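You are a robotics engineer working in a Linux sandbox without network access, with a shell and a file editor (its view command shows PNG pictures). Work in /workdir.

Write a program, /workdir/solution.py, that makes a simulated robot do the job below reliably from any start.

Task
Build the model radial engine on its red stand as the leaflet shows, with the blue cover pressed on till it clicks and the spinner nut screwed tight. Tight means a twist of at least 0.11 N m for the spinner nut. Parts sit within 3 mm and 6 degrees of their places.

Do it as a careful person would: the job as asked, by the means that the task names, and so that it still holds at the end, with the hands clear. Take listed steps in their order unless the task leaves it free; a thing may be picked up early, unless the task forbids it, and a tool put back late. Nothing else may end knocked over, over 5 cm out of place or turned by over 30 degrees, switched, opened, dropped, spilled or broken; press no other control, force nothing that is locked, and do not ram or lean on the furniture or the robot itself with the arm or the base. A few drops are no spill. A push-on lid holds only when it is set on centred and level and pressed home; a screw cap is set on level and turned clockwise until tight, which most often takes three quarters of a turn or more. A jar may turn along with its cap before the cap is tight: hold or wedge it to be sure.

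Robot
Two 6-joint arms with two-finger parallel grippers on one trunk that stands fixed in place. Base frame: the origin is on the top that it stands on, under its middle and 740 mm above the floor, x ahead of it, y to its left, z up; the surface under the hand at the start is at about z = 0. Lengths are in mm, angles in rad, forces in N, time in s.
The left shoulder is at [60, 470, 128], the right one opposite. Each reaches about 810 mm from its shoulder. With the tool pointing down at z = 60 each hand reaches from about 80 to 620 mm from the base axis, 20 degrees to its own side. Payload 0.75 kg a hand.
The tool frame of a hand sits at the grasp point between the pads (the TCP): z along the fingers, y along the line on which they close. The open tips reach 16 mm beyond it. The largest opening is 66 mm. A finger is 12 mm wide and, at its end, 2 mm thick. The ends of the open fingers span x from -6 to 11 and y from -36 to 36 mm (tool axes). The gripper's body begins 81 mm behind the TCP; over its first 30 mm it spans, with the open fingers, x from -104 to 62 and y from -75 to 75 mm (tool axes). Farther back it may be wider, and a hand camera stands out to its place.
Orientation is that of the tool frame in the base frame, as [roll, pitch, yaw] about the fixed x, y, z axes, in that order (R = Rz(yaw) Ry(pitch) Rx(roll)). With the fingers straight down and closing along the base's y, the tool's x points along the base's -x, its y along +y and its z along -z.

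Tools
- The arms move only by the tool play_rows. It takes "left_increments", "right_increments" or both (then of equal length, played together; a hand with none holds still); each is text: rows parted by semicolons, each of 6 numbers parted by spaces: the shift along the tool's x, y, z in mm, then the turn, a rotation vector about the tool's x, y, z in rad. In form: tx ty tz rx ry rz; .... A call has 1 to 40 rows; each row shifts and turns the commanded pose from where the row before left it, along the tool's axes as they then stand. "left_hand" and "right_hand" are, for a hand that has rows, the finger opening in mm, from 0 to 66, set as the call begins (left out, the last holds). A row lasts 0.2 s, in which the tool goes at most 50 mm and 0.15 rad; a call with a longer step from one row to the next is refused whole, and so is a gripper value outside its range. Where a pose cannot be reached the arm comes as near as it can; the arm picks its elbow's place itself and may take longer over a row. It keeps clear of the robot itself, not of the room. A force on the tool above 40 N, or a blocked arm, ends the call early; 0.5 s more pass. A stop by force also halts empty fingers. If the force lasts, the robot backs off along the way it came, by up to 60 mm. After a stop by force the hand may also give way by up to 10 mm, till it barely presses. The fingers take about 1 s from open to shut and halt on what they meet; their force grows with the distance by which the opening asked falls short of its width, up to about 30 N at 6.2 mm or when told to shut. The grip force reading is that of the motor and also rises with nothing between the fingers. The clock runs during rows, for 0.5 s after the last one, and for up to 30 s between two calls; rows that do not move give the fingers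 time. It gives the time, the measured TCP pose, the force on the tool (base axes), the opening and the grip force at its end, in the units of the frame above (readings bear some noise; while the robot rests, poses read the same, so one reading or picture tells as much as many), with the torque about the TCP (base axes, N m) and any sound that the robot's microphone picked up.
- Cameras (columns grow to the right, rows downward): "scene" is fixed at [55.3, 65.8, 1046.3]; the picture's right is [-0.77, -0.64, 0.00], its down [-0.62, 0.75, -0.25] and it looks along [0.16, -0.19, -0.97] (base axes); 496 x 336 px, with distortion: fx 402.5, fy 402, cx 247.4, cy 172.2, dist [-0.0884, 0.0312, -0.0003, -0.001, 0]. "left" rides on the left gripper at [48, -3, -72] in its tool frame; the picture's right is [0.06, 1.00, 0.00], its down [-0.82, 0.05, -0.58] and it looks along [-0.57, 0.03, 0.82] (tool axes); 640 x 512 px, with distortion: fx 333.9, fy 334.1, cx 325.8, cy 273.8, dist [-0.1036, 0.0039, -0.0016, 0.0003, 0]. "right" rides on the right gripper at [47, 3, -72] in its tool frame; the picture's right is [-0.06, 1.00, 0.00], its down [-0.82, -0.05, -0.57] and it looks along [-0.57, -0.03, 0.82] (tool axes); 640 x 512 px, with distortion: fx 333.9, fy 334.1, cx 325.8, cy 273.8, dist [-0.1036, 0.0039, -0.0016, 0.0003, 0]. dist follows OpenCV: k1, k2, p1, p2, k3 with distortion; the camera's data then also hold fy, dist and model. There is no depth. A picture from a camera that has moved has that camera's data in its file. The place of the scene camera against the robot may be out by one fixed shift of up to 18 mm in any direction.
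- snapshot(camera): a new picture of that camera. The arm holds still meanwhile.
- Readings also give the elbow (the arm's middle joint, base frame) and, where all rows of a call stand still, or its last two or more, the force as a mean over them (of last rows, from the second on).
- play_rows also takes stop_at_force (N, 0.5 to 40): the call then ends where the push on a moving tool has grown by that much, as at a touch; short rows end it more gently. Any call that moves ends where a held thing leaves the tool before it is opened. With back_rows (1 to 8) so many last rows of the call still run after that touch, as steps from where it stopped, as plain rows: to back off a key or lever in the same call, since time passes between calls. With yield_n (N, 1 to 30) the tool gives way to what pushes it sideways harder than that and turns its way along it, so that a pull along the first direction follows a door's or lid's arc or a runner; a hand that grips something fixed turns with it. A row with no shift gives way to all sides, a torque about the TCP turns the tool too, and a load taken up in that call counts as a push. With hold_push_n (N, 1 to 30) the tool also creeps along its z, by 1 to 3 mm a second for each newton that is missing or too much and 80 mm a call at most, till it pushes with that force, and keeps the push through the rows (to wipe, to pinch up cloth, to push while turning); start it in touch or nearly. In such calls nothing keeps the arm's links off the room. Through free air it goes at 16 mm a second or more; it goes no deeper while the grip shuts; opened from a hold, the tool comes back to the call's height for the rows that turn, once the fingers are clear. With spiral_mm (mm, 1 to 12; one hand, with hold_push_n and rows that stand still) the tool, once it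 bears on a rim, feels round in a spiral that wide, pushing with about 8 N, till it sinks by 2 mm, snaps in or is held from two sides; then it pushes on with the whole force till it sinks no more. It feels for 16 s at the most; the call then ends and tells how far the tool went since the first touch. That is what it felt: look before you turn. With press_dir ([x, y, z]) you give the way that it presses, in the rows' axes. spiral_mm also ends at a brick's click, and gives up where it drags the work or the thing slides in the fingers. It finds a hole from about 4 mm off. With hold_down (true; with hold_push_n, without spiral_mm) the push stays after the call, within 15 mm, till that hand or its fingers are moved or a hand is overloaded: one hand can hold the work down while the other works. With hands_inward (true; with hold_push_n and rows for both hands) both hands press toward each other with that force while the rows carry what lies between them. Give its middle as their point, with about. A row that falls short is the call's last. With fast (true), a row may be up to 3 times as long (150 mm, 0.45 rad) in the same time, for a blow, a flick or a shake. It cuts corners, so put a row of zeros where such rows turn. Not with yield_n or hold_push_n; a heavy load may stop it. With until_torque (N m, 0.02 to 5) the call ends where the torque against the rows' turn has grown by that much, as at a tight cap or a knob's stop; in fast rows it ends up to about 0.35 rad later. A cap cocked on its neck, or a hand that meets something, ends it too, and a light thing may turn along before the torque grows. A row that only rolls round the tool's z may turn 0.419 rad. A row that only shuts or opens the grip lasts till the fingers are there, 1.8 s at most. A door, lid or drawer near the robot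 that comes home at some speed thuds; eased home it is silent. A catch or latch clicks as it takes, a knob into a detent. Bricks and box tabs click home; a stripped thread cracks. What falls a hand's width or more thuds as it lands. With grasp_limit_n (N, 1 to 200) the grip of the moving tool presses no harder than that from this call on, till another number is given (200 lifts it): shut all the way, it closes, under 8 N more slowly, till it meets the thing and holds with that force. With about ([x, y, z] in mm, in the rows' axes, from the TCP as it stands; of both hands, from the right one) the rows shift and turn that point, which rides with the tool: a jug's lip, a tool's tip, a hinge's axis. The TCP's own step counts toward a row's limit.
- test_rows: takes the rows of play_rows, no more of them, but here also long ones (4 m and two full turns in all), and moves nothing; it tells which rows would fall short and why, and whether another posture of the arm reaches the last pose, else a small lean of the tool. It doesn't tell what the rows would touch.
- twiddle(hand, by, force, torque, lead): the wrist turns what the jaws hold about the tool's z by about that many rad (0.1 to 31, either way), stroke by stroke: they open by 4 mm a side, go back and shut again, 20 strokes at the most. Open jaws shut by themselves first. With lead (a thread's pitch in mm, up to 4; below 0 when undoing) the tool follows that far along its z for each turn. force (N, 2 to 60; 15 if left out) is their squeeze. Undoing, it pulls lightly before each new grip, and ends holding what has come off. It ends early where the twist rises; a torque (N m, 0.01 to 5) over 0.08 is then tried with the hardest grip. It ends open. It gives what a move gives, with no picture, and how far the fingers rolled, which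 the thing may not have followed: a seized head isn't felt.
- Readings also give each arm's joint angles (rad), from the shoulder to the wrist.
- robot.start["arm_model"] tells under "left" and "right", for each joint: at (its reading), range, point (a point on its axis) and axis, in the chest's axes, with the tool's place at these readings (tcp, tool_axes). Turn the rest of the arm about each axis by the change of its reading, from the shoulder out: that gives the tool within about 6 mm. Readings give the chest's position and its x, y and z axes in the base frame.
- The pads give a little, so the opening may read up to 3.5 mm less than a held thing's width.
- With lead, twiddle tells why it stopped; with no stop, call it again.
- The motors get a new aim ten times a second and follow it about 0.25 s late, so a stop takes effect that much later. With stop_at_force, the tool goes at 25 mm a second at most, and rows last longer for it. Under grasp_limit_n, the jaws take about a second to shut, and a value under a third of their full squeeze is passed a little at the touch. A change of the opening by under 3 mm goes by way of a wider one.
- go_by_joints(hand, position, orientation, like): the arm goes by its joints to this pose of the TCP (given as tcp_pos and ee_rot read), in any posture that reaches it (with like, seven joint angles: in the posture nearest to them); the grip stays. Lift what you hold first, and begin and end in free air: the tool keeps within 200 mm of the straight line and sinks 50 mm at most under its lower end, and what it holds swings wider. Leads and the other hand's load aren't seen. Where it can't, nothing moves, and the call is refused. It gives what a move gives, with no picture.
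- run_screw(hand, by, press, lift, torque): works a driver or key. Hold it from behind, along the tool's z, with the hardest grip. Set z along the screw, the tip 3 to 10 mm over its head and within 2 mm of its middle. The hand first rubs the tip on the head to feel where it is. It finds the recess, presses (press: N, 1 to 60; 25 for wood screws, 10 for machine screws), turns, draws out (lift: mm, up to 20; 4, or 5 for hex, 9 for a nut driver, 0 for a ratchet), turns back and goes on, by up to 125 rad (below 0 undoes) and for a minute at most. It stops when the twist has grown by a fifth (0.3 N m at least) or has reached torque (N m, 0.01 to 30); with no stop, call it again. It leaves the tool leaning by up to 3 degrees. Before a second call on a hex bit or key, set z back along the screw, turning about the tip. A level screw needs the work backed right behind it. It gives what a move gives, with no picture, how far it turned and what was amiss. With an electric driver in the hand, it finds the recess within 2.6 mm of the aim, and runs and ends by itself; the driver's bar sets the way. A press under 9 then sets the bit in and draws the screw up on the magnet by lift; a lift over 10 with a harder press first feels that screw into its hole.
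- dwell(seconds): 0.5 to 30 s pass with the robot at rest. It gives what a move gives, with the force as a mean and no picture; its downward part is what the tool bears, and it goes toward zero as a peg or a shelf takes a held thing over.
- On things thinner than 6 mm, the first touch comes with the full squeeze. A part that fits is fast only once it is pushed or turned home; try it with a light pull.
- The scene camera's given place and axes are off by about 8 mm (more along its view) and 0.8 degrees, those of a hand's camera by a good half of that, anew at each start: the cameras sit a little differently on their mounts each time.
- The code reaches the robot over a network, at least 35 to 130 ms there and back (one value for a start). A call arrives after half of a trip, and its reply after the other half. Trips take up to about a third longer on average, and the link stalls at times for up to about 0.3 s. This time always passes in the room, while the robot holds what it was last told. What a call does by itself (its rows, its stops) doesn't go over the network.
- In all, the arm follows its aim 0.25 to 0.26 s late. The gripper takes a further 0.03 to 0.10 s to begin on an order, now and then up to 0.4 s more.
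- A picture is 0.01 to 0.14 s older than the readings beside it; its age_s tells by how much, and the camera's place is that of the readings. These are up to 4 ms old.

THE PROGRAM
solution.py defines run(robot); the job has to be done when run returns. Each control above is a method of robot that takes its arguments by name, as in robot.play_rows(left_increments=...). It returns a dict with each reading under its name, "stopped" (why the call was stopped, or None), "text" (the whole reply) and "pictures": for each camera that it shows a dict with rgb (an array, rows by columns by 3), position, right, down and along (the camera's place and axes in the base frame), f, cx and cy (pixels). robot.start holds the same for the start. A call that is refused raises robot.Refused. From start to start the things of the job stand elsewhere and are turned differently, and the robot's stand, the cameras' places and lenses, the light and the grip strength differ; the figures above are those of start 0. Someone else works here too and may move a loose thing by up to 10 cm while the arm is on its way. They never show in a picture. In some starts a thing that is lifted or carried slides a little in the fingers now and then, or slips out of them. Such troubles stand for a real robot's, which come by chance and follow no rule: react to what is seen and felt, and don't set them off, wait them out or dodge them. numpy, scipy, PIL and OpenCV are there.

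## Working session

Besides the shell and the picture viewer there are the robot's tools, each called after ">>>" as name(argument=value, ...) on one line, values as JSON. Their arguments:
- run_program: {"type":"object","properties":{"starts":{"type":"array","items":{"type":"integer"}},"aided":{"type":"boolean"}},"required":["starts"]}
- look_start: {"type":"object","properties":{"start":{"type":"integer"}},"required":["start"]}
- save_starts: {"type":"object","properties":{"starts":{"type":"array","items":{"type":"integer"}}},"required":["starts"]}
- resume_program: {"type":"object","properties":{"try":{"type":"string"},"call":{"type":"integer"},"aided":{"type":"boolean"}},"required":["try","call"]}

Start 0 reads:
time_s: 0.0
left_tcp_pos: [289.9, 10.3, 233.6]
left_ee_rot: [3.129, -0.007, -3.141]
left_force: [-0.5, 1.4, -0.7]
left_ft_torque: [-0.02, 0.01, 0.02]
left_grip_width: 66.0
left_finger_force: 0.1
left_joint angles: [1.107, 0.71, 0.0, 0.461, 0.0, 1.986, 1.105]
left_elbow: [167.8, 254.9, 316.9]
right_tcp_pos: [362.7, -271.7, 237.2]
right_ee_rot: [-3.138, -0.005, -3.14]
right_force: [0.0, -0.8, 0.0]
right_ft_torque: [-0.05, 0.05, 0.02]
right_grip_width: 66.0
right_finger_force: 0.0
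right_joint angles: [0.579, 0.012, 0.0, 1.525, 0.0, 1.611, 0.578]
right_elbow: [113.0, -435.2, 427.0]
chest position: [-0.1, -0.2, 128.0]
chest axes: [[1.0, 0.0004, 0.0], [-0.0004, 1.0, 0.0], [0.0, 0.0, 1.0]]
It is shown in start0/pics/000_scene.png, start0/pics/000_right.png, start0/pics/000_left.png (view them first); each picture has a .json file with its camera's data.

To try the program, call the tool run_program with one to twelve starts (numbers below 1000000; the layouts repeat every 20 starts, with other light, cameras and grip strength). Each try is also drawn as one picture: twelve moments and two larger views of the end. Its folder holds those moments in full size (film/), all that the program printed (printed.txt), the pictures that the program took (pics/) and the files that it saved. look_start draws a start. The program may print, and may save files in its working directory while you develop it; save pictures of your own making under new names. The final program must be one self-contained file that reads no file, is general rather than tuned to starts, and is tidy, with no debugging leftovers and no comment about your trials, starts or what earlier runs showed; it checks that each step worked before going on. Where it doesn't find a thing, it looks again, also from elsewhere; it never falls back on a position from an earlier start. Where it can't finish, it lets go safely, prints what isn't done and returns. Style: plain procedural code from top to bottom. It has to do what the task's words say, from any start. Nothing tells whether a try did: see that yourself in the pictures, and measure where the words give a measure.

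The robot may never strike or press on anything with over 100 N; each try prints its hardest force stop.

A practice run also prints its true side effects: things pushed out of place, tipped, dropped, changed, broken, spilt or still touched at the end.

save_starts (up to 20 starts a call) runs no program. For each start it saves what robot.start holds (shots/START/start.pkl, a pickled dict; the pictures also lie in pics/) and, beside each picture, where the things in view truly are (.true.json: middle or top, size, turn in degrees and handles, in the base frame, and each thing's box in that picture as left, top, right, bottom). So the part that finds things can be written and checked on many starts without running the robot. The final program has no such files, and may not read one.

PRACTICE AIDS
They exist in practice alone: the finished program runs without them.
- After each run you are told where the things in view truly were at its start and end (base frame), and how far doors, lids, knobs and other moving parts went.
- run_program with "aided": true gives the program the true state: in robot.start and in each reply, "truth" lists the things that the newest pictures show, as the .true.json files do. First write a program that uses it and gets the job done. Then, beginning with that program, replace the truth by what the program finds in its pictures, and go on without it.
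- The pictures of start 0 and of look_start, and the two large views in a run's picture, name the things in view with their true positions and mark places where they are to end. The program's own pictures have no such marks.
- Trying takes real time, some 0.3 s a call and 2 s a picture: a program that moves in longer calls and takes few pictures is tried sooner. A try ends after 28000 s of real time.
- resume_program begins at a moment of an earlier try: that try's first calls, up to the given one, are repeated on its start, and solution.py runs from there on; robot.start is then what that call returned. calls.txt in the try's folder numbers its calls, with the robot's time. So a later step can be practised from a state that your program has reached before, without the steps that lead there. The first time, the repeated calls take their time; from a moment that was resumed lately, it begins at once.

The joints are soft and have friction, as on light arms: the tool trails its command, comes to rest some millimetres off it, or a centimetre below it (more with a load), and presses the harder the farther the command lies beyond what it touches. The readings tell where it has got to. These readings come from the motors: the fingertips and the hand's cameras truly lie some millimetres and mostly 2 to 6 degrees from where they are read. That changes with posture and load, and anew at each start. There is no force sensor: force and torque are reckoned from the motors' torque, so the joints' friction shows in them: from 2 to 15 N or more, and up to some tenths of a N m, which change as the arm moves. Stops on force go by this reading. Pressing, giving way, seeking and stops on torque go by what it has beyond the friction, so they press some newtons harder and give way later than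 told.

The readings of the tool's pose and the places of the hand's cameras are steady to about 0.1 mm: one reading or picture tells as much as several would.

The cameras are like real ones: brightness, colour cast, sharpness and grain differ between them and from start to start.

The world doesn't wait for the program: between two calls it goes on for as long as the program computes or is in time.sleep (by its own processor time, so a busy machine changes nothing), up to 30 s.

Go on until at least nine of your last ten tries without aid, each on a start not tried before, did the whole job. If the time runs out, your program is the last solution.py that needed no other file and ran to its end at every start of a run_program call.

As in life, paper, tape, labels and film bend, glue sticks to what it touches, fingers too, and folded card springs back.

```bash
cd /workdir; ls -laR . | head -100; nproc; free -g; python3 -c "import cv2, numpy, scipy; print(cv2.__version__, numpy.__version__, scipy.__version__)"
```

```text
.:
total 16
drwxr-xr-x  4 agent agent 4096 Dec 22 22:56 .
drwxr-xr-x 22 root  root  4096 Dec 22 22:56 ..
drwxr-xr-x  2 agent agent 4096 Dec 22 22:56 pics
drwxr-xr-x  3 agent agent 4096 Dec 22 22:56 start0

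./pics:
total 8
drwxr-xr-x 2 agent agent 4096 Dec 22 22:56 .
drwxr-xr-x 4 agent agent 4096 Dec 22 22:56 ..

./start0:
total 12
drwxr-xr-x 3 agent agent 4096 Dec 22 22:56 .
drwxr-xr-x 4 agent agent 4096 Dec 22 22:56 ..
drwxr-xr-x 2 agent agent 4096 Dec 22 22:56 pics

./start0/pics:
total 1180
drwxr-xr-x 2 agent agent   4096 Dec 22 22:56 .
drwxr-xr-x 3 agent agent   4096 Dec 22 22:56 ..
-rw-r--r-- 1 agent agent    271 Jan  1  1970 000_left.json
-rw-r--r-- 1 agent agent 470508 Jan  1  1970 000_left.png
-rw-r--r-- 1 agent agent    276 Jan  1  1970 000_right.json
-rw-r--r-- 1 agent agent 420005 Jan  1  1970 000_right.png
-rw-r--r-- 1 agent agent    274 Jan  1  1970 000_scene.json
-rw-r--r-- 1 agent agent 294437 Jan  1  1970 000_scene.png
2
               total        used        free      shared  buff/cache   available
Mem:               3           0           3           0           0           3
Swap:              0           0           0
4.12.0 2.3.5 1.16.1
```

View /workdir/start0/pics/000_scene.png

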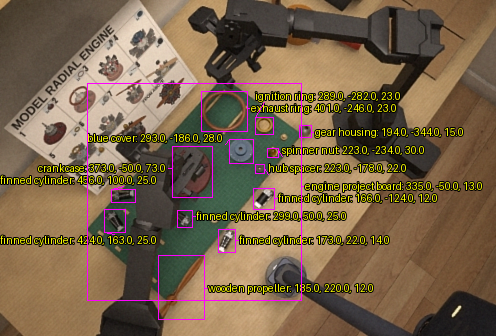

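View /workdir/start0/pics/000_right.png

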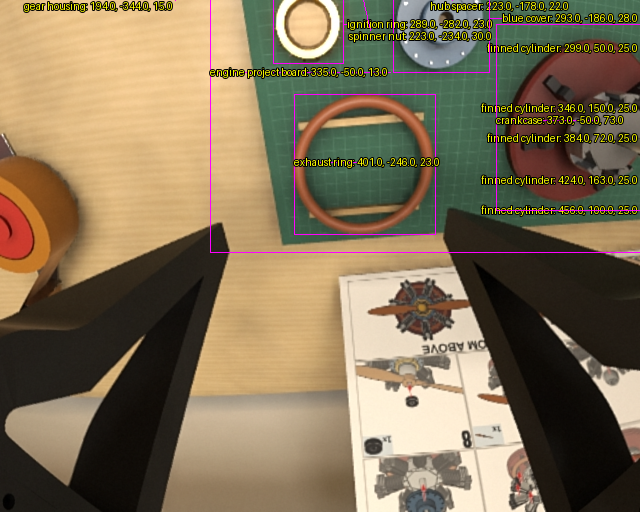

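View /workdir/start0/pics/000_left.png

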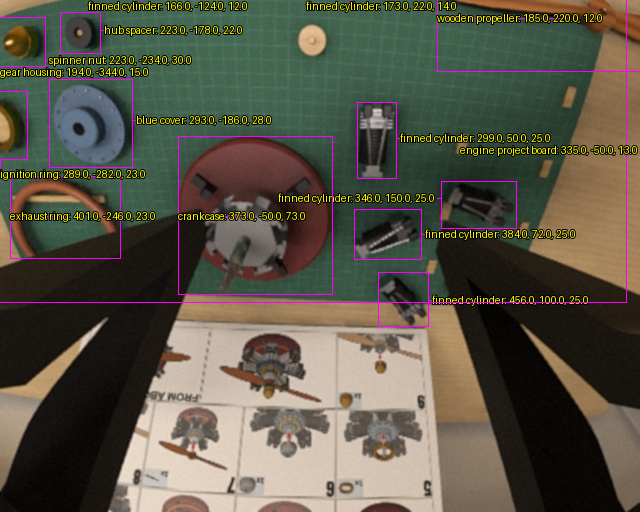

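>>> save_starts(starts=[0,1,2,3,4,5,6,7,8,9,10,11,12,13,14,15,16,17,18,19])

```text
shots/0: start.pkl, pics/000_scene.true.json, pics/000_right.true.json, pics/000_left.true.json
shots/1: start.pkl, pics/000_scene.true.json, pics/000_right.true.json, pics/000_left.true.json
shots/2: start.pkl, pics/000_scene.true.json, pics/000_right.true.json, pics/000_left.true.json
shots/3: start.pkl, pics/000_scene.true.json, pics/000_right.true.json, pics/000_left.true.json
shots/4: start.pkl, pics/000_scene.true.json, pics/000_right.true.json, pics/000_left.true.json
shots/5: start.pkl, pics/000_scene.true.json, pics/000_right.true.json, pics/000_left.true.json
shots/6: start.pkl, pics/000_scene.true.json, pics/000_right.true.json, pics/000_left.true.json
shots/7: start.pkl, pics/000_scene.true.json, pics/000_right.true.json, pics/000_left.true.json
shots/8: start.pkl, pics/000_scene.true.json, pics/000_right.true.json, pics/000_left.true.json
shots/9: start.pkl, pics/000_scene.true.json, pics/000_right.true.json, pics/000_left.true.json
shots/10: start.pkl, pics/000_scene.true.json, pics/000_right.true.json, pics/000_left.true.json
shots/11: start.pkl, pics/000_scene.true.json, pics/000_right.true.json, pics/000_left.true.json
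shots/12: start.pkl, pics/000_scene.true.json, pics/000_right.true.json, pics/000_left.true.json
shots/13: start.pkl, pics/000_scene.true.json, pics/000_right.true.json, pics/000_left.true.json
shots/14: start.pkl, pics/000_scene.true.json, pics/000_right.true.json, pics/000_left.true.json
shots/15: start.pkl, pics/000_scene.true.json, pics/000_right.true.json, pics/000_left.true.json
shots/16: start.pkl, pics/000_scene.true.json, pics/000_right.true.json, pics/000_left.true.json
shots/17: start.pkl, pics/000_scene.true.json, pics/000_right.true.json, pics/000_left.true.json
shots/18: start.pkl, pics/000_scene.true.json, pics/000_right.true.json, pics/000_left.true.json
shots/19: start.pkl, pics/000_scene.true.json, pics/000_right.true.json, pics/000_left.true.json
```

```bash
cd /workdir; cat start0/pics/*.json; echo; ls -R shots | head -40
```

```text
{"position": [242.4, 7.4, 303.8], "right": [-0.0592, 0.9982, 0.0133], "down": [0.8204, 0.041, 0.5704], "along": [0.5688, 0.0447, -0.8213], "f": 333.9, "cx": 325.8, "cy": 273.8, "fy": 334.1, "dist": [-0.1036, 0.0039, -0.0016, 0.0003, 0], "model": "radial", "age_s": 0.104}{"position": [316.1, -270.4, 309.4], "right": [0.0586, 0.9983, -0.004], "down": [0.8201, -0.0459, 0.5703], "along": [0.5692, -0.0367, -0.8214], "f": 333.9, "cx": 325.8, "cy": 273.8, "fy": 334.1, "dist": [-0.1036, 0.0039, -0.0016, 0.0003, 0], "model": "radial", "age_s": 0.108}{"position": [55.3, 65.8, 1046.3], "right": [-0.7701, -0.6379, 0.0], "down": [-0.6182, 0.7463, -0.2468], "along": [0.1574, -0.1901, -0.9691], "f": 402.5, "cx": 247.4, "cy": 172.2, "fy": 402.0, "dist": [-0.0884, 0.0312, -0.0003, -0.001, 0], "model": "radial", "age_s": 0.124}
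shots:
0
1
10
11
12
13
14
15
16
17
18
19
2
3
4
5
6
7
8
9

shots/0:
pics
start.pkl

shots/0/pics:
000_left.json
000_left.png
000_left.true.json
000_right.json
000_right.png
000_right.true.json
000_scene.json
000_scene.png
000_scene.true.json

shots/1:
pics
start.pkl
```

```bash
cd /workdir; cat shots/0/pics/000_scene.true.json; echo; cat shots/0/pics/000_left.true.json; echo; python3 -c "
import pickle
d=pickle.load(open('shots/0/start.pkl','rb'))
for k,v in d.items():
    if k=='pictures':
        for c,p in v.items(): print(c,{a:(b if a!='rgb' else b.shape) for a,b in p.items()})
    else: print(k,repr(v))
"
```

```text
{"time_s": 0.0, "things": [{"name": "exhaust ring", "centre": [401.0, -246.0, 23.0], "size": [123.0, 123.0, 10.0], "yaw": -90.0, "tilt": 0, "foot_top_z": [18.0, 28.0], "box": [201, 91, 247, 131]}, {"name": "finned cylinder", "centre": [384.0, 72.0, 25.0], "size": [57.0, 25.0, 28.0], "yaw": 124.0, "tilt": 0, "foot_top_z": [11.0, 39.0]}, {"name": "finned cylinder", "centre": [424.0, 163.0, 25.0], "size": [57.0, 25.0, 28.0], "yaw": -12.0, "tilt": 0, "foot_top_z": [11.0, 39.0], "box": [104, 209, 125, 232]}, {"name": "finned cylinder", "centre": [346.0, 150.0, 25.0], "size": [57.0, 25.0, 28.0], "yaw": 77.0, "tilt": 0, "foot_top_z": [11.0, 39.0]}, {"name": "finned cylinder", "centre": [173.0, 22.0, 14.0], "size": [57.0, 25.0, 28.0], "yaw": -78.0, "tilt": 0, "foot_top_z": [0.0, 28.0], "box": [218, 229, 235, 252]}, {"name": "finned cylinder", "centre": [456.0, 100.0, 25.0], "size": [57.0, 25.0, 28.0], "yaw": 46.0, "tilt": 0, "foot_top_z": [11.0, 39.0], "box": [111, 189, 135, 202]}, {"name": "finned cylinder", "centre": [299.0, 50.0, 25.0], "size": [57.0, 25.0, 28.0], "yaw": -177.0, "tilt": 0, "foot_top_z": [11.0, 39.0], "box": [177, 210, 192, 227]}, {"name": "finned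 cylinder", "centre": [166.0, -124.0, 12.0], "size": [57.0, 25.0, 28.0], "yaw": -90.0, "tilt": 90, "foot_top_z": [-1.0, 25.0], "box": [253, 188, 274, 209]}, {"name": "ignition ring", "centre": [289.0, -282.0, 23.0], "size": [45.0, 45.0, 9.0], "yaw": -90.0, "tilt": 0, "foot_top_z": [18.0, 27.0], "box": [255, 117, 273, 134]}, {"name": "gear housing", "centre": [194.0, -344.0, 15.0], "size": [32.0, 32.0, 18.0], "yaw": 57.0, "tilt": 24, "foot_top_z": [-2.0, 32.0], "box": [299, 125, 311, 137]}, {"name": "wooden propeller", "centre": [185.0, 220.0, 12.0], "size": [268.0, 26.0, 12.0], "yaw": -87.0, "tilt": 32, "foot_top_z": [-5.0, 28.0], "box": [158, 255, 204, 319]}, {"name": "hub spacer", "centre": [223.0, -178.0, 22.0], "size": [23.0, 23.0, 8.0], "yaw": -90.0, "tilt": 0, "foot_top_z": [18.0, 26.0], "box": [255, 164, 264, 173]}, {"name": "blue cover", "centre": [293.0, -186.0, 28.0], "size": [64.0, 63.0, 20.0], "yaw": -90.0, "tilt": 0, "foot_top_z": [18.0, 38.0], "box": [229, 139, 253, 163]}, {"name": "spinner nut", "centre": [223.0, -234.0, 30.0], "size": [26.0, 26.0, 24.0], "yaw": -90.0, "tilt": 0, "foot_top_z": [18.0, 42.0], "box": [267, 148, 278, 157]}, {"name": "crankcase", "centre": [373.0, -50.0, 73.0], "size": [140.0, 140.0, 123.0], "yaw": -90.0, "tilt": 0, "foot_top_z": [11.0, 134.0], "box": [172, 146, 212, 197]}, {"name": "engine project board", "centre": [335.0, -50.0, 13.0], "size": [560.0, 280.0, 26.0], "yaw": -90.0, "tilt": 0, "foot_top_z": [0.0, 26.0], "box": [87, 83, 301, 300]}]}
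{"time_s": 0.0, "things": [{"name": "exhaust ring", "centre": [401.0, -246.0, 23.0], "size": [123.0, 123.0, 10.0], "yaw": -90.0, "tilt": 0, "foot_top_z": [18.0, 28.0], "box": [10, 176, 120, 258]}, {"name": "finned cylinder", "centre": [384.0, 72.0, 25.0], "size": [57.0, 25.0, 28.0], "yaw": 124.0, "tilt": 0, "foot_top_z": [11.0, 39.0], "box": [354, 209, 421, 259]}, {"name": "finned cylinder", "centre": [424.0, 163.0, 25.0], "size": [57.0, 25.0, 28.0], "yaw": -12.0, "tilt": 0, "foot_top_z": [11.0, 39.0]}, {"name": "finned cylinder", "centre": [346.0, 150.0, 25.0], "size": [57.0, 25.0, 28.0], "yaw": 77.0, "tilt": 0, "foot_top_z": [11.0, 39.0], "box": [441, 181, 516, 228]}, {"name": "finned cylinder", "centre": [173.0, 22.0, 14.0], "size": [57.0, 25.0, 28.0], "yaw": -78.0, "tilt": 0, "foot_top_z": [0.0, 28.0], "box": [306, -71, 396, -18]}, {"name": "finned cylinder", "centre": [456.0, 100.0, 25.0], "size": [57.0, 25.0, 28.0], "yaw": 46.0, "tilt": 0, "foot_top_z": [11.0, 39.0], "box": [378, 272, 428, 326]}, {"name": "finned cylinder", "centre": [299.0, 50.0, 25.0], "size": [57.0, 25.0, 28.0], "yaw": -177.0, "tilt": 0, "foot_top_z": [11.0, 39.0], "box": [357, 102, 396, 178]}, {"name": "finned cylinder", "centre": [166.0, -124.0, 12.0], "size": [57.0, 25.0, 28.0], "yaw": -90.0, "tilt": 90, "foot_top_z": [-1.0, 25.0], "box": [88, -90, 196, -20]}, {"name": "ignition ring", "centre": [289.0, -282.0, 23.0], "size": [45.0, 45.0, 9.0], "yaw": -90.0, "tilt": 0, "foot_top_z": [18.0, 27.0], "box": [-30, 91, 27, 159]}, {"name": "gear housing", "centre": [194.0, -344.0, 15.0], "size": [32.0, 32.0, 18.0], "yaw": 57.0, "tilt": 24, "foot_top_z": [-2.0, 32.0], "box": [-56, 12, -21, 66]}, {"name": "wooden propeller", "centre": [185.0, 220.0, 12.0], "size": [268.0, 26.0, 12.0], "yaw": -87.0, "tilt":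 32, "foot_top_z": [-5.0, 28.0], "box": [437, -29, 702, 71]}, {"name": "hub spacer", "centre": [223.0, -178.0, 22.0], "size": [23.0, 23.0, 8.0], "yaw": -90.0, "tilt": 0, "foot_top_z": [18.0, 26.0], "box": [60, 12, 100, 53]}, {"name": "blue cover", "centre": [293.0, -186.0, 28.0], "size": [64.0, 63.0, 20.0], "yaw": -90.0, "tilt": 0, "foot_top_z": [18.0, 38.0], "box": [49, 79, 132, 167]}, {"name": "spinner nut", "centre": [223.0, -234.0, 30.0], "size": [26.0, 26.0, 24.0], "yaw": -90.0, "tilt": 0, "foot_top_z": [18.0, 42.0], "box": [-4, 17, 45, 66]}, {"name": "crankcase", "centre": [373.0, -50.0, 73.0], "size": [140.0, 140.0, 123.0], "yaw": -90.0, "tilt": 0, "foot_top_z": [11.0, 134.0], "box": [178, 136, 332, 294]}, {"name": "engine project board", "centre": [335.0, -50.0, 13.0], "size": [560.0, 280.0, 26.0], "yaw": -90.0, "tilt": 0, "foot_top_z": [0.0, 26.0], "box": [-80, -8, 626, 302]}]}
stopped None
text 'time_s: 0.0\nleft_tcp_pos: [289.9, 10.3, 233.6]\nleft_ee_rot: [3.129, -0.007, -3.141]\nleft_force: [-0.5, 1.4, -0.7]\nleft_ft_torque: [-0.02, 0.01, 0.02]\nleft_grip_width: 66.0\nleft_finger_force: 0.1\nleft_joint angles: [1.107, 0.71, 0.0, 0.461, 0.0, 1.986, 1.105]\nleft_elbow: [167.8, 254.9, 316.9]\nright_tcp_pos: [362.7, -271.7, 237.2]\nright_ee_rot: [-3.138, -0.005, -3.14]\nright_force: [0.0, -0.8, 0.0]\nright_ft_torque: [-0.05, 0.05, 0.02]\nright_grip_width: 66.0\nright_finger_force: 0.0\nright_joint angles: [0.579, 0.012, 0.0, 1.525, 0.0, 1.611, 0.578]\nright_elbow: [113.0, -435.2, 427.0]\nchest position: [-0.1, -0.2, 128.0]\nchest axes: [[1.0, 0.0004, 0.0], [-0.0004, 1.0, 0.0], [0.0, 0.0, 1.0]]'
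time_s 0.0
left_tcp_pos [289.9, 10.3, 233.6]
left_ee_rot [3.129, -0.007, -3.141]
left_force [-0.5, 1.4, -0.7]
left_ft_torque [-0.02, 0.01, 0.02]
left_grip_width 66.0
left_finger_force 0.1
left_joint angles [1.107, 0.71, 0.0, 0.461, 0.0, 1.986, 1.105]
left_elbow [167.8, 254.9, 316.9]
right_tcp_pos [362.7, -271.7, 237.2]
right_ee_rot [-3.138, -0.005, -3.14]
right_force [0.0, -0.8, 0.0]
right_ft_torque [-0.05, 0.05, 0.02]
right_grip_width 66.0
right_finger_force 0.0
right_joint angles [0.579, 0.012, 0.0, 1.525, 0.0, 1.611, 0.578]
right_elbow [113.0, -435.2, 427.0]
chest position [-0.1, -0.2, 128.0]
chest axes [[1.0, 0.0004, 0.0], [-0.0004, 1.0, 0.0], [0.0, 0.0, 1.0]]
scene {'position': array([  55.3,   65.8, 1046.3]), 'right': array([-0.7701, -0.6379,  0.    ]), 'down': array([-0.6182,  0.7463, -0.2468]), 'along': array([ 0.1574, -0.1901, -0.9691]), 'f': 402.5, 'cx': 247.4, 'cy': 172.2, 'fy': 402.0, 'dist': array([-0.0884,  0.0312, -0.0003, -0.001 ,  0.    ]), 'model': 'radial', 'age_s': 0.124, 'rgb': (336, 496, 3)}
right {'position': array([ 316.1, -270.4,  309.4]), 'right': array([ 0.0586,  0.9983, -0.004 ]), 'down': array([ 0.8201, -0.0459,  0.5703]), 'along': array([ 0.5692, -0.0367, -0.8214]), 'f': 333.9, 'cx': 325.8, 'cy': 273.8, 'fy': 334.1, 'dist': array([-0.1036,  0.0039, -0.0016,  0.0003,  0.    ]), 'model': 'radial', 'age_s': 0.108, 'rgb': (512, 640, 3)}
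left {'position': array([242.4,   7.4, 303.8]), 'right': array([-0.0592,  0.9982,  0.0133]), 'down': array([0.8204, 0.041 , 0.5704]), 'along': array([ 0.5688,  0.0447, -0.8213]), 'f': 333.9, 'cx': 325.8, 'cy': 273.8, 'fy': 334.1, 'dist': array([-0.1036,  0.0039, -0.0016,  0.0003,  0.    ]), 'model': 'radial', 'age_s': 0.104, 'rgb': (512, 640, 3)}
arm_model {'left': {'at': [1.10654, 0.70983, 0.0, 0.46112, 0.00087, 1.98549, 1.10514], 'range': [[-3.05433, 3.05433], [-1.81514, 1.22173], [0.0, 0.0], [0.03491, 3.10669], [-3.05433, 3.05433], [-1.8326, 2.19911], [-3.05433, 3.05433]], 'point': [[60.0, 470.0, -48.0], [60.0, 470.0, 0.0], [60.0, 470.0, 0.0], [167.8, 254.8, 188.8], [250.3, 90.1, 266.6], [291.5, 7.7, 305.5], [290.7, 9.1, 200.8]], 'axis': [[0.0, 0.0, -1.0], [0.8941, 0.4478, 0.0], [0.0, 0.0, 0.0], [0.8941, 0.4478, 0.0], [-0.4125, 0.8236, -0.3892], [0.8943, 0.4475, -0.0008], [0.0074, -0.013, 0.9999]], 'slides': [False, False, False, False, False, False, False], 'tcp': [290.1, 10.3, 105.8], 'tool_axes': [[-1.0, 0.0008, 0.0066], [0.0009, 0.9999, 0.013], [-0.0066, 0.013, -0.9999]]}, 'right': {'at': [0.57962, 0.01274, 0.0, 1.52577, 0.00087, 1.61076, 0.57805], 'range': [[-3.05433, 3.05433], [-1.81514, 1.22173], [0.0, 0.0], [0.03491, 3.10669], [-3.05433, 3.05433], [-1.8326, 2.19911], [-3.05433, 3.05433]], 'point': [[60.0, -470.0, -48.0], [60.0, -470.0, 0.0], [60.0, -470.0, 0.0], [113.0, -435.3, 299.3], [280.3, -325.8, 305.7], [363.9, -271.1, 308.9], [363.2, -271.4, 204.2]], 'axis': [[0.0, 0.0, 1.0], [-0.5477, 0.8367, 0.0], [0.0, 0.0, 0.0], [-0.5477, 0.8367, 0.0], [0.8362, 0.5474, 0.0323], [-0.5478, 0.8366, 0.0008], [-0.0068, -0.0035, -1.0]], 'slides': [False, False, False, False, False, False, False], 'tcp': [362.6, -271.8, 109.2], 'tool_axes': [[-1.0, -0.0008, 0.006], [-0.0008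, 1.0, -0.0035], [-0.006, -0.0035, -1.0]]}}
```

```bash
cd /workdir; mkdir -p v; python3 -c "
import cv2
for c in ['scene','left','right']:
    im=cv2.imread(f'shots/0/pics/000_{c}.png'); s=3 if c=='scene' else 2
    cv2.imwrite(f'v/s0_{c}.png',cv2.resize(im,None,fx=s,fy=s,interpolation=cv2.INTER_CUBIC))
"
```

```text
(no output)
```

View /workdir/v/s0_scene.png

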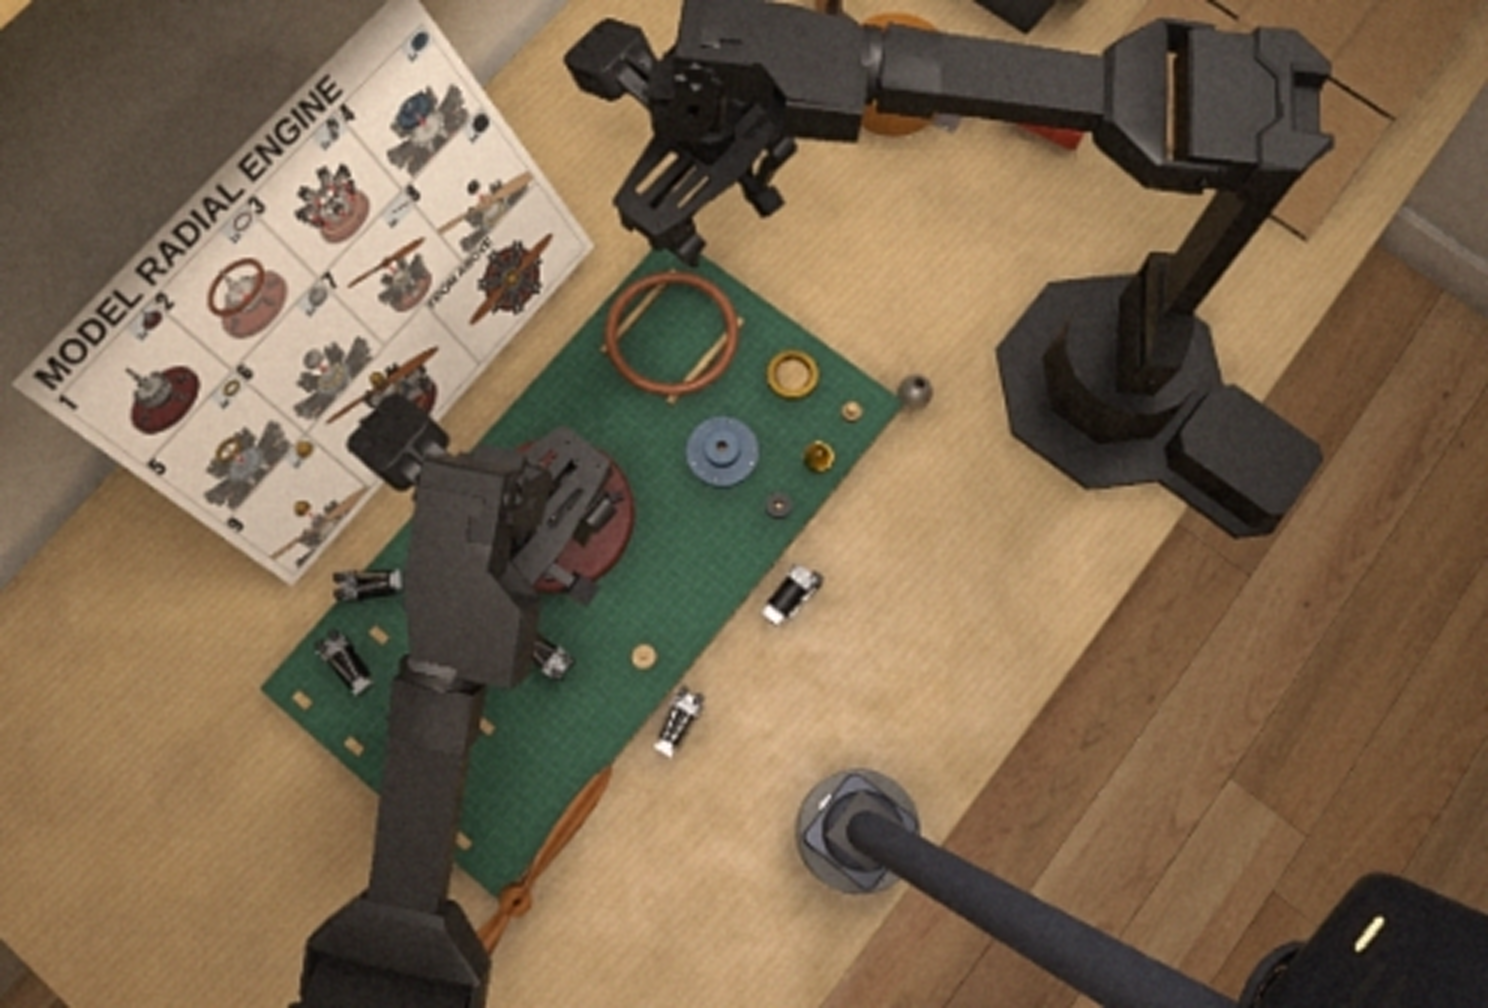

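View /workdir/v/s0_left.png

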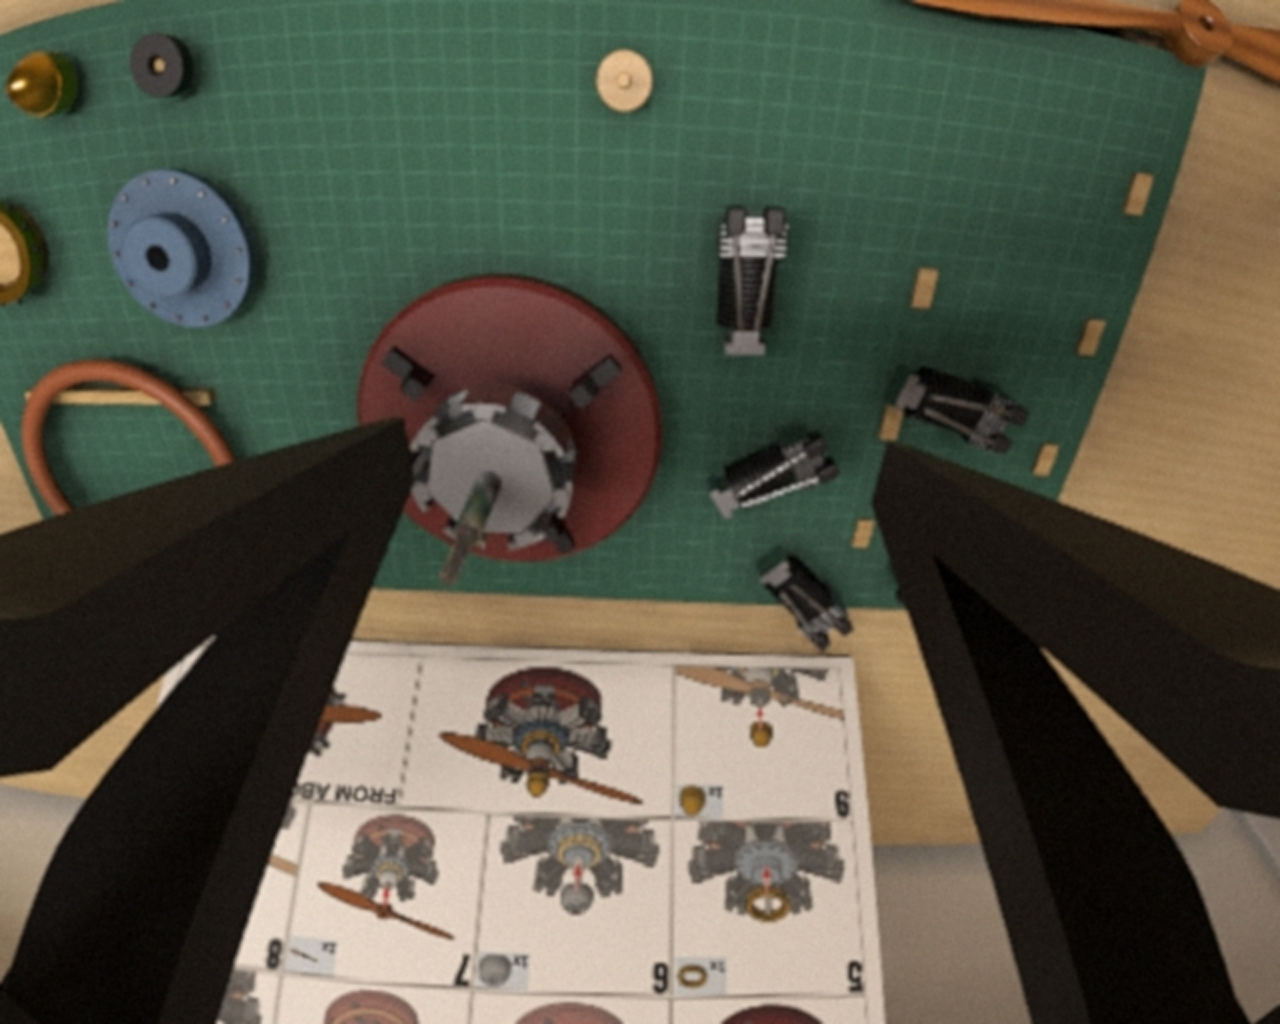

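```bash
cd /workdir; python3 -c "
import json,pickle
for s in range(20):
    th={}
    L=[]
    for c in ['scene','left','right']:
        for t in json.load(open(f'shots/{s}/pics/000_{c}.true.json'))['things']:
            k=(t['name'],tuple(t['centre']))
            if k not in th: th[k]=t
    d=pickle.load(open(f'shots/{s}/start.pkl','rb'))
    print('== start',s,d['left_tcp_pos'],d['right_tcp_pos'],d['chest position'],d['scene']['position'] if 'scene' in d else '')
    for k in sorted(th):
        t=th[k]; print('   ',t['name'][:14].ljust(14),t['centre'],'yaw',t['yaw'],'tilt',t['tilt'],t['foot_top_z'], {a:b for a,b in t.items() if a not in ('name','centre','size','yaw','tilt','foot_top_z','box')} or '')
" | sed 's/\.0//g' > truth_all.txt; head -130 truth_all.txt
```

```text
== start 0 [289.9, 10.3, 233.6] [362.7, -271.7, 237.2] [-0.1, -0.2, 128] 
    blue cover     [293, -186, 28] yaw -90 tilt 0 [18, 38] 
    crankcase      [373, -50, 73] yaw -90 tilt 0 [11, 134] 
    engine project [335, -50, 13] yaw -90 tilt 0 [0, 26] 
    exhaust ring   [401, -246, 23] yaw -90 tilt 0 [18, 28] 
    finned cylinde [166, -124, 12] yaw -90 tilt 90 [-1, 25] 
    finned cylinde [173, 22, 14] yaw -78 tilt 0 [0, 28] 
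    finned cylinde [299, 50, 25] yaw -177 tilt 0 [11, 39] 
    finned cylinde [346, 150, 25] yaw 77 tilt 0 [11, 39] 
    finned cylinde [384, 72, 25] yaw 124 tilt 0 [11, 39] 
    finned cylinde [424, 163, 25] yaw -12 tilt 0 [11, 39] 
    finned cylinde [456, 100, 25] yaw 46 tilt 0 [11, 39] 
    gear housing   [194, -344, 15] yaw 57 tilt 24 [-2, 32] 
    hub spacer     [223, -178, 22] yaw -90 tilt 0 [18, 26] 
    ignition ring  [289, -282, 23] yaw -90 tilt 0 [18, 27] 
    spinner nut    [223, -234, 30] yaw -90 tilt 0 [18, 42] 
    wooden propell [185, 220, 12] yaw -87 tilt 32 [-5, 28] 
== start 1 [403.2, 280, 235.8] [330.8, -125.9, 235.4] [0.2, -0, 127.9] 
    blue cover     [293, -86, 28] yaw -90 tilt 0 [18, 38] 
    crankcase      [373, 50, 73] yaw -90 tilt 0 [11, 134] 
    engine project [335, 50, 13] yaw -90 tilt 0 [0, 26] 
    exhaust ring   [401, -146, 23] yaw -90 tilt 0 [18, 28] 
    finned cylinde [154, 258, 14] yaw -74 tilt 0 [0, 28] 
    finned cylinde [172, 193, 18] yaw -162 tilt 10 [-1, 37] 
    finned cylinde [240, 368, 14] yaw -131 tilt 0 [0, 28] 
    finned cylinde [372, 177, 25] yaw 165 tilt 0 [11, 39] 
    finned cylinde [372, 245, 26] yaw 99 tilt 2 [11, 41] 
    finned cylinde [462, 203, 25] yaw -70 tilt 0 [11, 39] 
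    finned cylinde [472, 352, 14] yaw -40 tilt 0 [0, 28] 
    gear housing   [170, 45, 9] yaw 40 tilt 0 [0, 19] 
    hub spacer     [223, -78, 22] yaw -90 tilt 0 [18, 26] 
    ignition ring  [289, -182, 23] yaw -90 tilt 0 [18, 27] 
    spinner nut    [223, -134, 30] yaw -90 tilt 0 [18, 42] 
    wooden propell [159, -127, 6] yaw -87 tilt 0 [0, 12] 
== start 2 [328.6, 132.9, 261.1] [335.7, -113.3, 235.1] [-0.1, 0.1, 128.1] 
    blue cover     [192, -260, 16] yaw -96 tilt 10 [0, 31] 
    crankcase      [373, 50, 73] yaw -90 tilt 0 [11, 134] 
    engine project [335, 50, 13] yaw -90 tilt 0 [0, 26] 
    exhaust ring   [401, -146, 23] yaw -90 tilt 0 [18, 28] 
    finned cylinde [153, 148, 14] yaw -90 tilt 0 [0, 28] 
    finned cylinde [156, 56, 14] yaw 105 tilt 0 [0, 28] 
    finned cylinde [185, 297, 21] yaw -148 tilt 20 [-2, 44] 
    finned cylinde [255, 376, 14] yaw -26 tilt 0 [0, 28] 
    finned cylinde [361, 196, 25] yaw -97 tilt 0 [11, 39] 
    finned cylinde [396, 317, 25] yaw -88 tilt 0 [11, 39] 
    finned cylinde [498, 351, 14] yaw -63 tilt 0 [0, 28] 
    gear housing   [167, -45, 9] yaw 172 tilt 0 [0, 19] 
    hub spacer     [223, -78, 22] yaw -90 tilt 0 [18, 26] 
    ignition ring  [289, -182, 23] yaw -90 tilt 0 [18, 27] 
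    spinner nut    [223, -134, 30] yaw -90 tilt 0 [18, 42] 
    wooden propell [231, 98, 24] yaw -90 tilt 0 [18, 30] 
== start 3 [326, 138.7, 235.5] [302.9, -183.1, 269.9] [-0, 0.1, 128] 
    blue cover     [293, -136, 28] yaw -90 tilt 0 [18, 38] 
    crankcase      [373, 0, 73] yaw -90 tilt 0 [11, 134] 
    engine project [335, 0, 13] yaw -90 tilt 0 [0, 26] 
    exhaust ring   [401, -196, 23] yaw -90 tilt 0 [18, 28] 
    finned cylinde [177, -31, 14] yaw -100 tilt 0 [0, 28] 
    finned cylinde [259, 310, 14] yaw -123 tilt 0 [0, 28] 
    finned cylinde [308, 168, 27] yaw -35 tilt 5 [11, 43] 
    finned cylinde [378, 246, 26] yaw -134 tilt 2 [11, 41] 
    finned cylinde [435, 140, 25] yaw -15 tilt 0 [11, 39] 
    finned cylinde [458, 333, 14] yaw -86 tilt 0 [0, 28] 
    finned cylinde [509, 267, 14] yaw 12 tilt 0 [0, 28] 
    gear housing   [161, -203, 9] yaw 51 tilt 0 [0, 19] 
    hub spacer     [223, -128, 22] yaw -90 tilt 0 [18, 26] 
    ignition ring  [289, -232, 23] yaw -90 tilt 0 [18, 27] 
    spinner nut    [223, -184, 30] yaw -90 tilt 0 [18, 42] 
    wooden propell [188, 165, 13] yaw -91 tilt 39 [-2, 28] 
== start 4 [338.9, 102.6, 234.5] [314.2, -163.7, 261.3] [-0, -0.1, 128.1] 
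    blue cover     [243, -186, 28] yaw -90 tilt 0 [18, 38] 
    crankcase      [323, -50, 73] yaw -90 tilt 0 [11, 134] 
    engine project [285, -50, 13] yaw -90 tilt 0 [0, 26] 
    exhaust ring   [351, -246, 23] yaw -90 tilt 0 [18, 28] 
    finned cylinde [171, -107, 25] yaw 158 tilt 0 [11, 39] 
    finned cylinde [292, 113, 25] yaw 165 tilt 0 [11, 39] 
    finned cylinde [320, 180, 25] yaw -84 tilt 0 [11, 39] 
    finned cylinde [321, 274, 14] yaw -160 tilt 0 [0, 28] 
    finned cylinde [385, 276, 14] yaw 87 tilt 0 [0, 28] 
    finned cylinde [415, 181, 25] yaw -115 tilt 0 [11, 39] 
    finned cylinde [476, 211, 14] yaw -93 tilt 0 [0, 28] 
    gear housing   [99, -112, 9] yaw 99 tilt 0 [0, 19] 
    hub spacer     [173, -178, 22] yaw -90 tilt 0 [18, 26] 
    ignition ring  [239, -282, 23] yaw -90 tilt 0 [18, 27] 
    spinner nut    [173, -234, 30] yaw -90 tilt 0 [18, 42] 
    wooden propell [135, 74, 12] yaw -90 tilt 32 [0, 24] 
== start 5 [345.1, 81.4, 234.9] [357.6, -216.6, 236.3] [0.1, 0.1, 128] 
    blue cover     [108, -155, 10] yaw 98 tilt 0 [0, 20] 
    crankcase      [323, 0, 73] yaw -90 tilt 0 [11, 134] 
    engine project [285, 0, 13] yaw -90 tilt 0 [0, 26] 
    exhaust ring   [351, -196, 23] yaw -90 tilt 0 [18, 28] 
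    finned cylinde [119, 154, 14] yaw 116 tilt 0 [0, 28] 
    finned cylinde [126, 264, 14] yaw -105 tilt 0 [0, 28] 
    finned cylinde [221, 313, 12] yaw 177 tilt 90 [-1, 25] 
    finned cylinde [280, 182, 25] yaw 77 tilt 0 [11, 39] 
    finned cylinde [358, 189, 25] yaw 45 tilt 0 [11, 39] 
    finned cylinde [359, 328, 14] yaw 97 tilt 0 [0, 28] 
    finned cylinde [462, 261, 14] yaw 161 tilt 0 [0, 28] 
    gear housing   [116, -300, 9] yaw 66 tilt 0 [0, 19] 
    hub spacer     [173, -128, 22] yaw -90 tilt 0 [18, 26] 
    ignition ring  [239, -232, 23] yaw -90 tilt 0 [18, 27] 
    spinner nut    [173, -184, 30] yaw -90 tilt 0 [18, 42] 
    wooden propell [181, 48, 24] yaw -90 tilt 0 [18, 30] 
== start 6 [332, 124.8, 268.1] [323.8, -144.1, 235.6] [-0, -0, 128] 
    blue cover     [309, -264, 10] yaw 53 tilt 0 [0, 20] 
    crankcase      [373, 50, 73] yaw -90 tilt 0 [11, 134] 
    engine project [335, 50, 13] yaw -90 tilt 0 [0, 26] 
    exhaust ring   [401, -146, 23] yaw -90 tilt 0 [18, 28] 
    finned cylinde [161, 230, 14] yaw -11 tilt 0 [0, 28] 
    finned cylinde [172, 142, 14] yaw -102 tilt 0 [0, 28] 
    finned cylinde [217, 353, 18] yaw 119 tilt 10 [-1, 37] 
    finned cylinde [317, 208, 25] yaw 73 tilt 0 [11, 39] 
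    finned cylinde [348, 367, 14] yaw 28 tilt 0 [0, 28] 
    finned cylinde [427, 184, 25] yaw 167 tilt 0 [11, 39] 
    finned cylinde [467, 375, 14] yaw 162 tilt 0 [0, 28] 
    gear housing   [175, -48, 9] yaw 135 tilt 0 [0, 19] 
    hub spacer     [223, -78, 22] yaw -90 tilt 0 [18, 26] 
    ignition ring  [289, -182, 23] yaw -90 tilt 0 [18, 27] 
    spinner nut    [223, -134, 30] yaw -90 tilt 0 [18, 42] 
    wooden propell [231, 98, 24] yaw -90 tilt 0 [18, 30] 
== start 7 [391.8, 296.1, 236] [352.3, -42.4, 233.8] [0.1, 0.1, 128] 
    blue cover     [360, -269, 10] yaw -130 tilt 0 [0, 20] 
    crankcase      [373, 50, 73] yaw -90 tilt 0 [11, 134] 
    engine project [335, 50, 13] yaw -90 tilt 0 [0, 26] 
    exhaust ring   [401, -146, 23] yaw -90 tilt 0 [18, 28] 
    finned cylinde [159, 169, 14] yaw 16 tilt 0 [0, 28] 
    finned cylinde [189, 346, 14] yaw 40 tilt 0 [0, 28] 
    finned cylinde [314, 208, 26] yaw -37 tilt 2 [11, 41] 
    finned cylinde [369, 341, 21] yaw 110 tilt 20 [-2, 44] 
    finned cylinde [381, 150, 25] yaw -4 tilt 0 [11, 39] 
    finned cylinde [457, 189, 25] yaw -90 tilt 0 [11, 39] 
```

```bash
cd /workdir; python3 -c "
import cv2,numpy as np
for k in range(2):
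    ims=[]
    for s in range(k*10,k*10+10):
        im=cv2.imread(f'shots/{s}/pics/000_scene.png'); im=cv2.resize(im,(496,336)); cv2.putText(im,str(s),(5,25),0,0.9,(0,255,255),2); ims.append(im)
    ims+= [ims[0]*0]*2
    cv2.imwrite(f'v/scenes{k}.png',np.vstack([np.hstack(ims[i*3:i*3+3]) for i in range(4)]))
"
```

```text
(no output)
```

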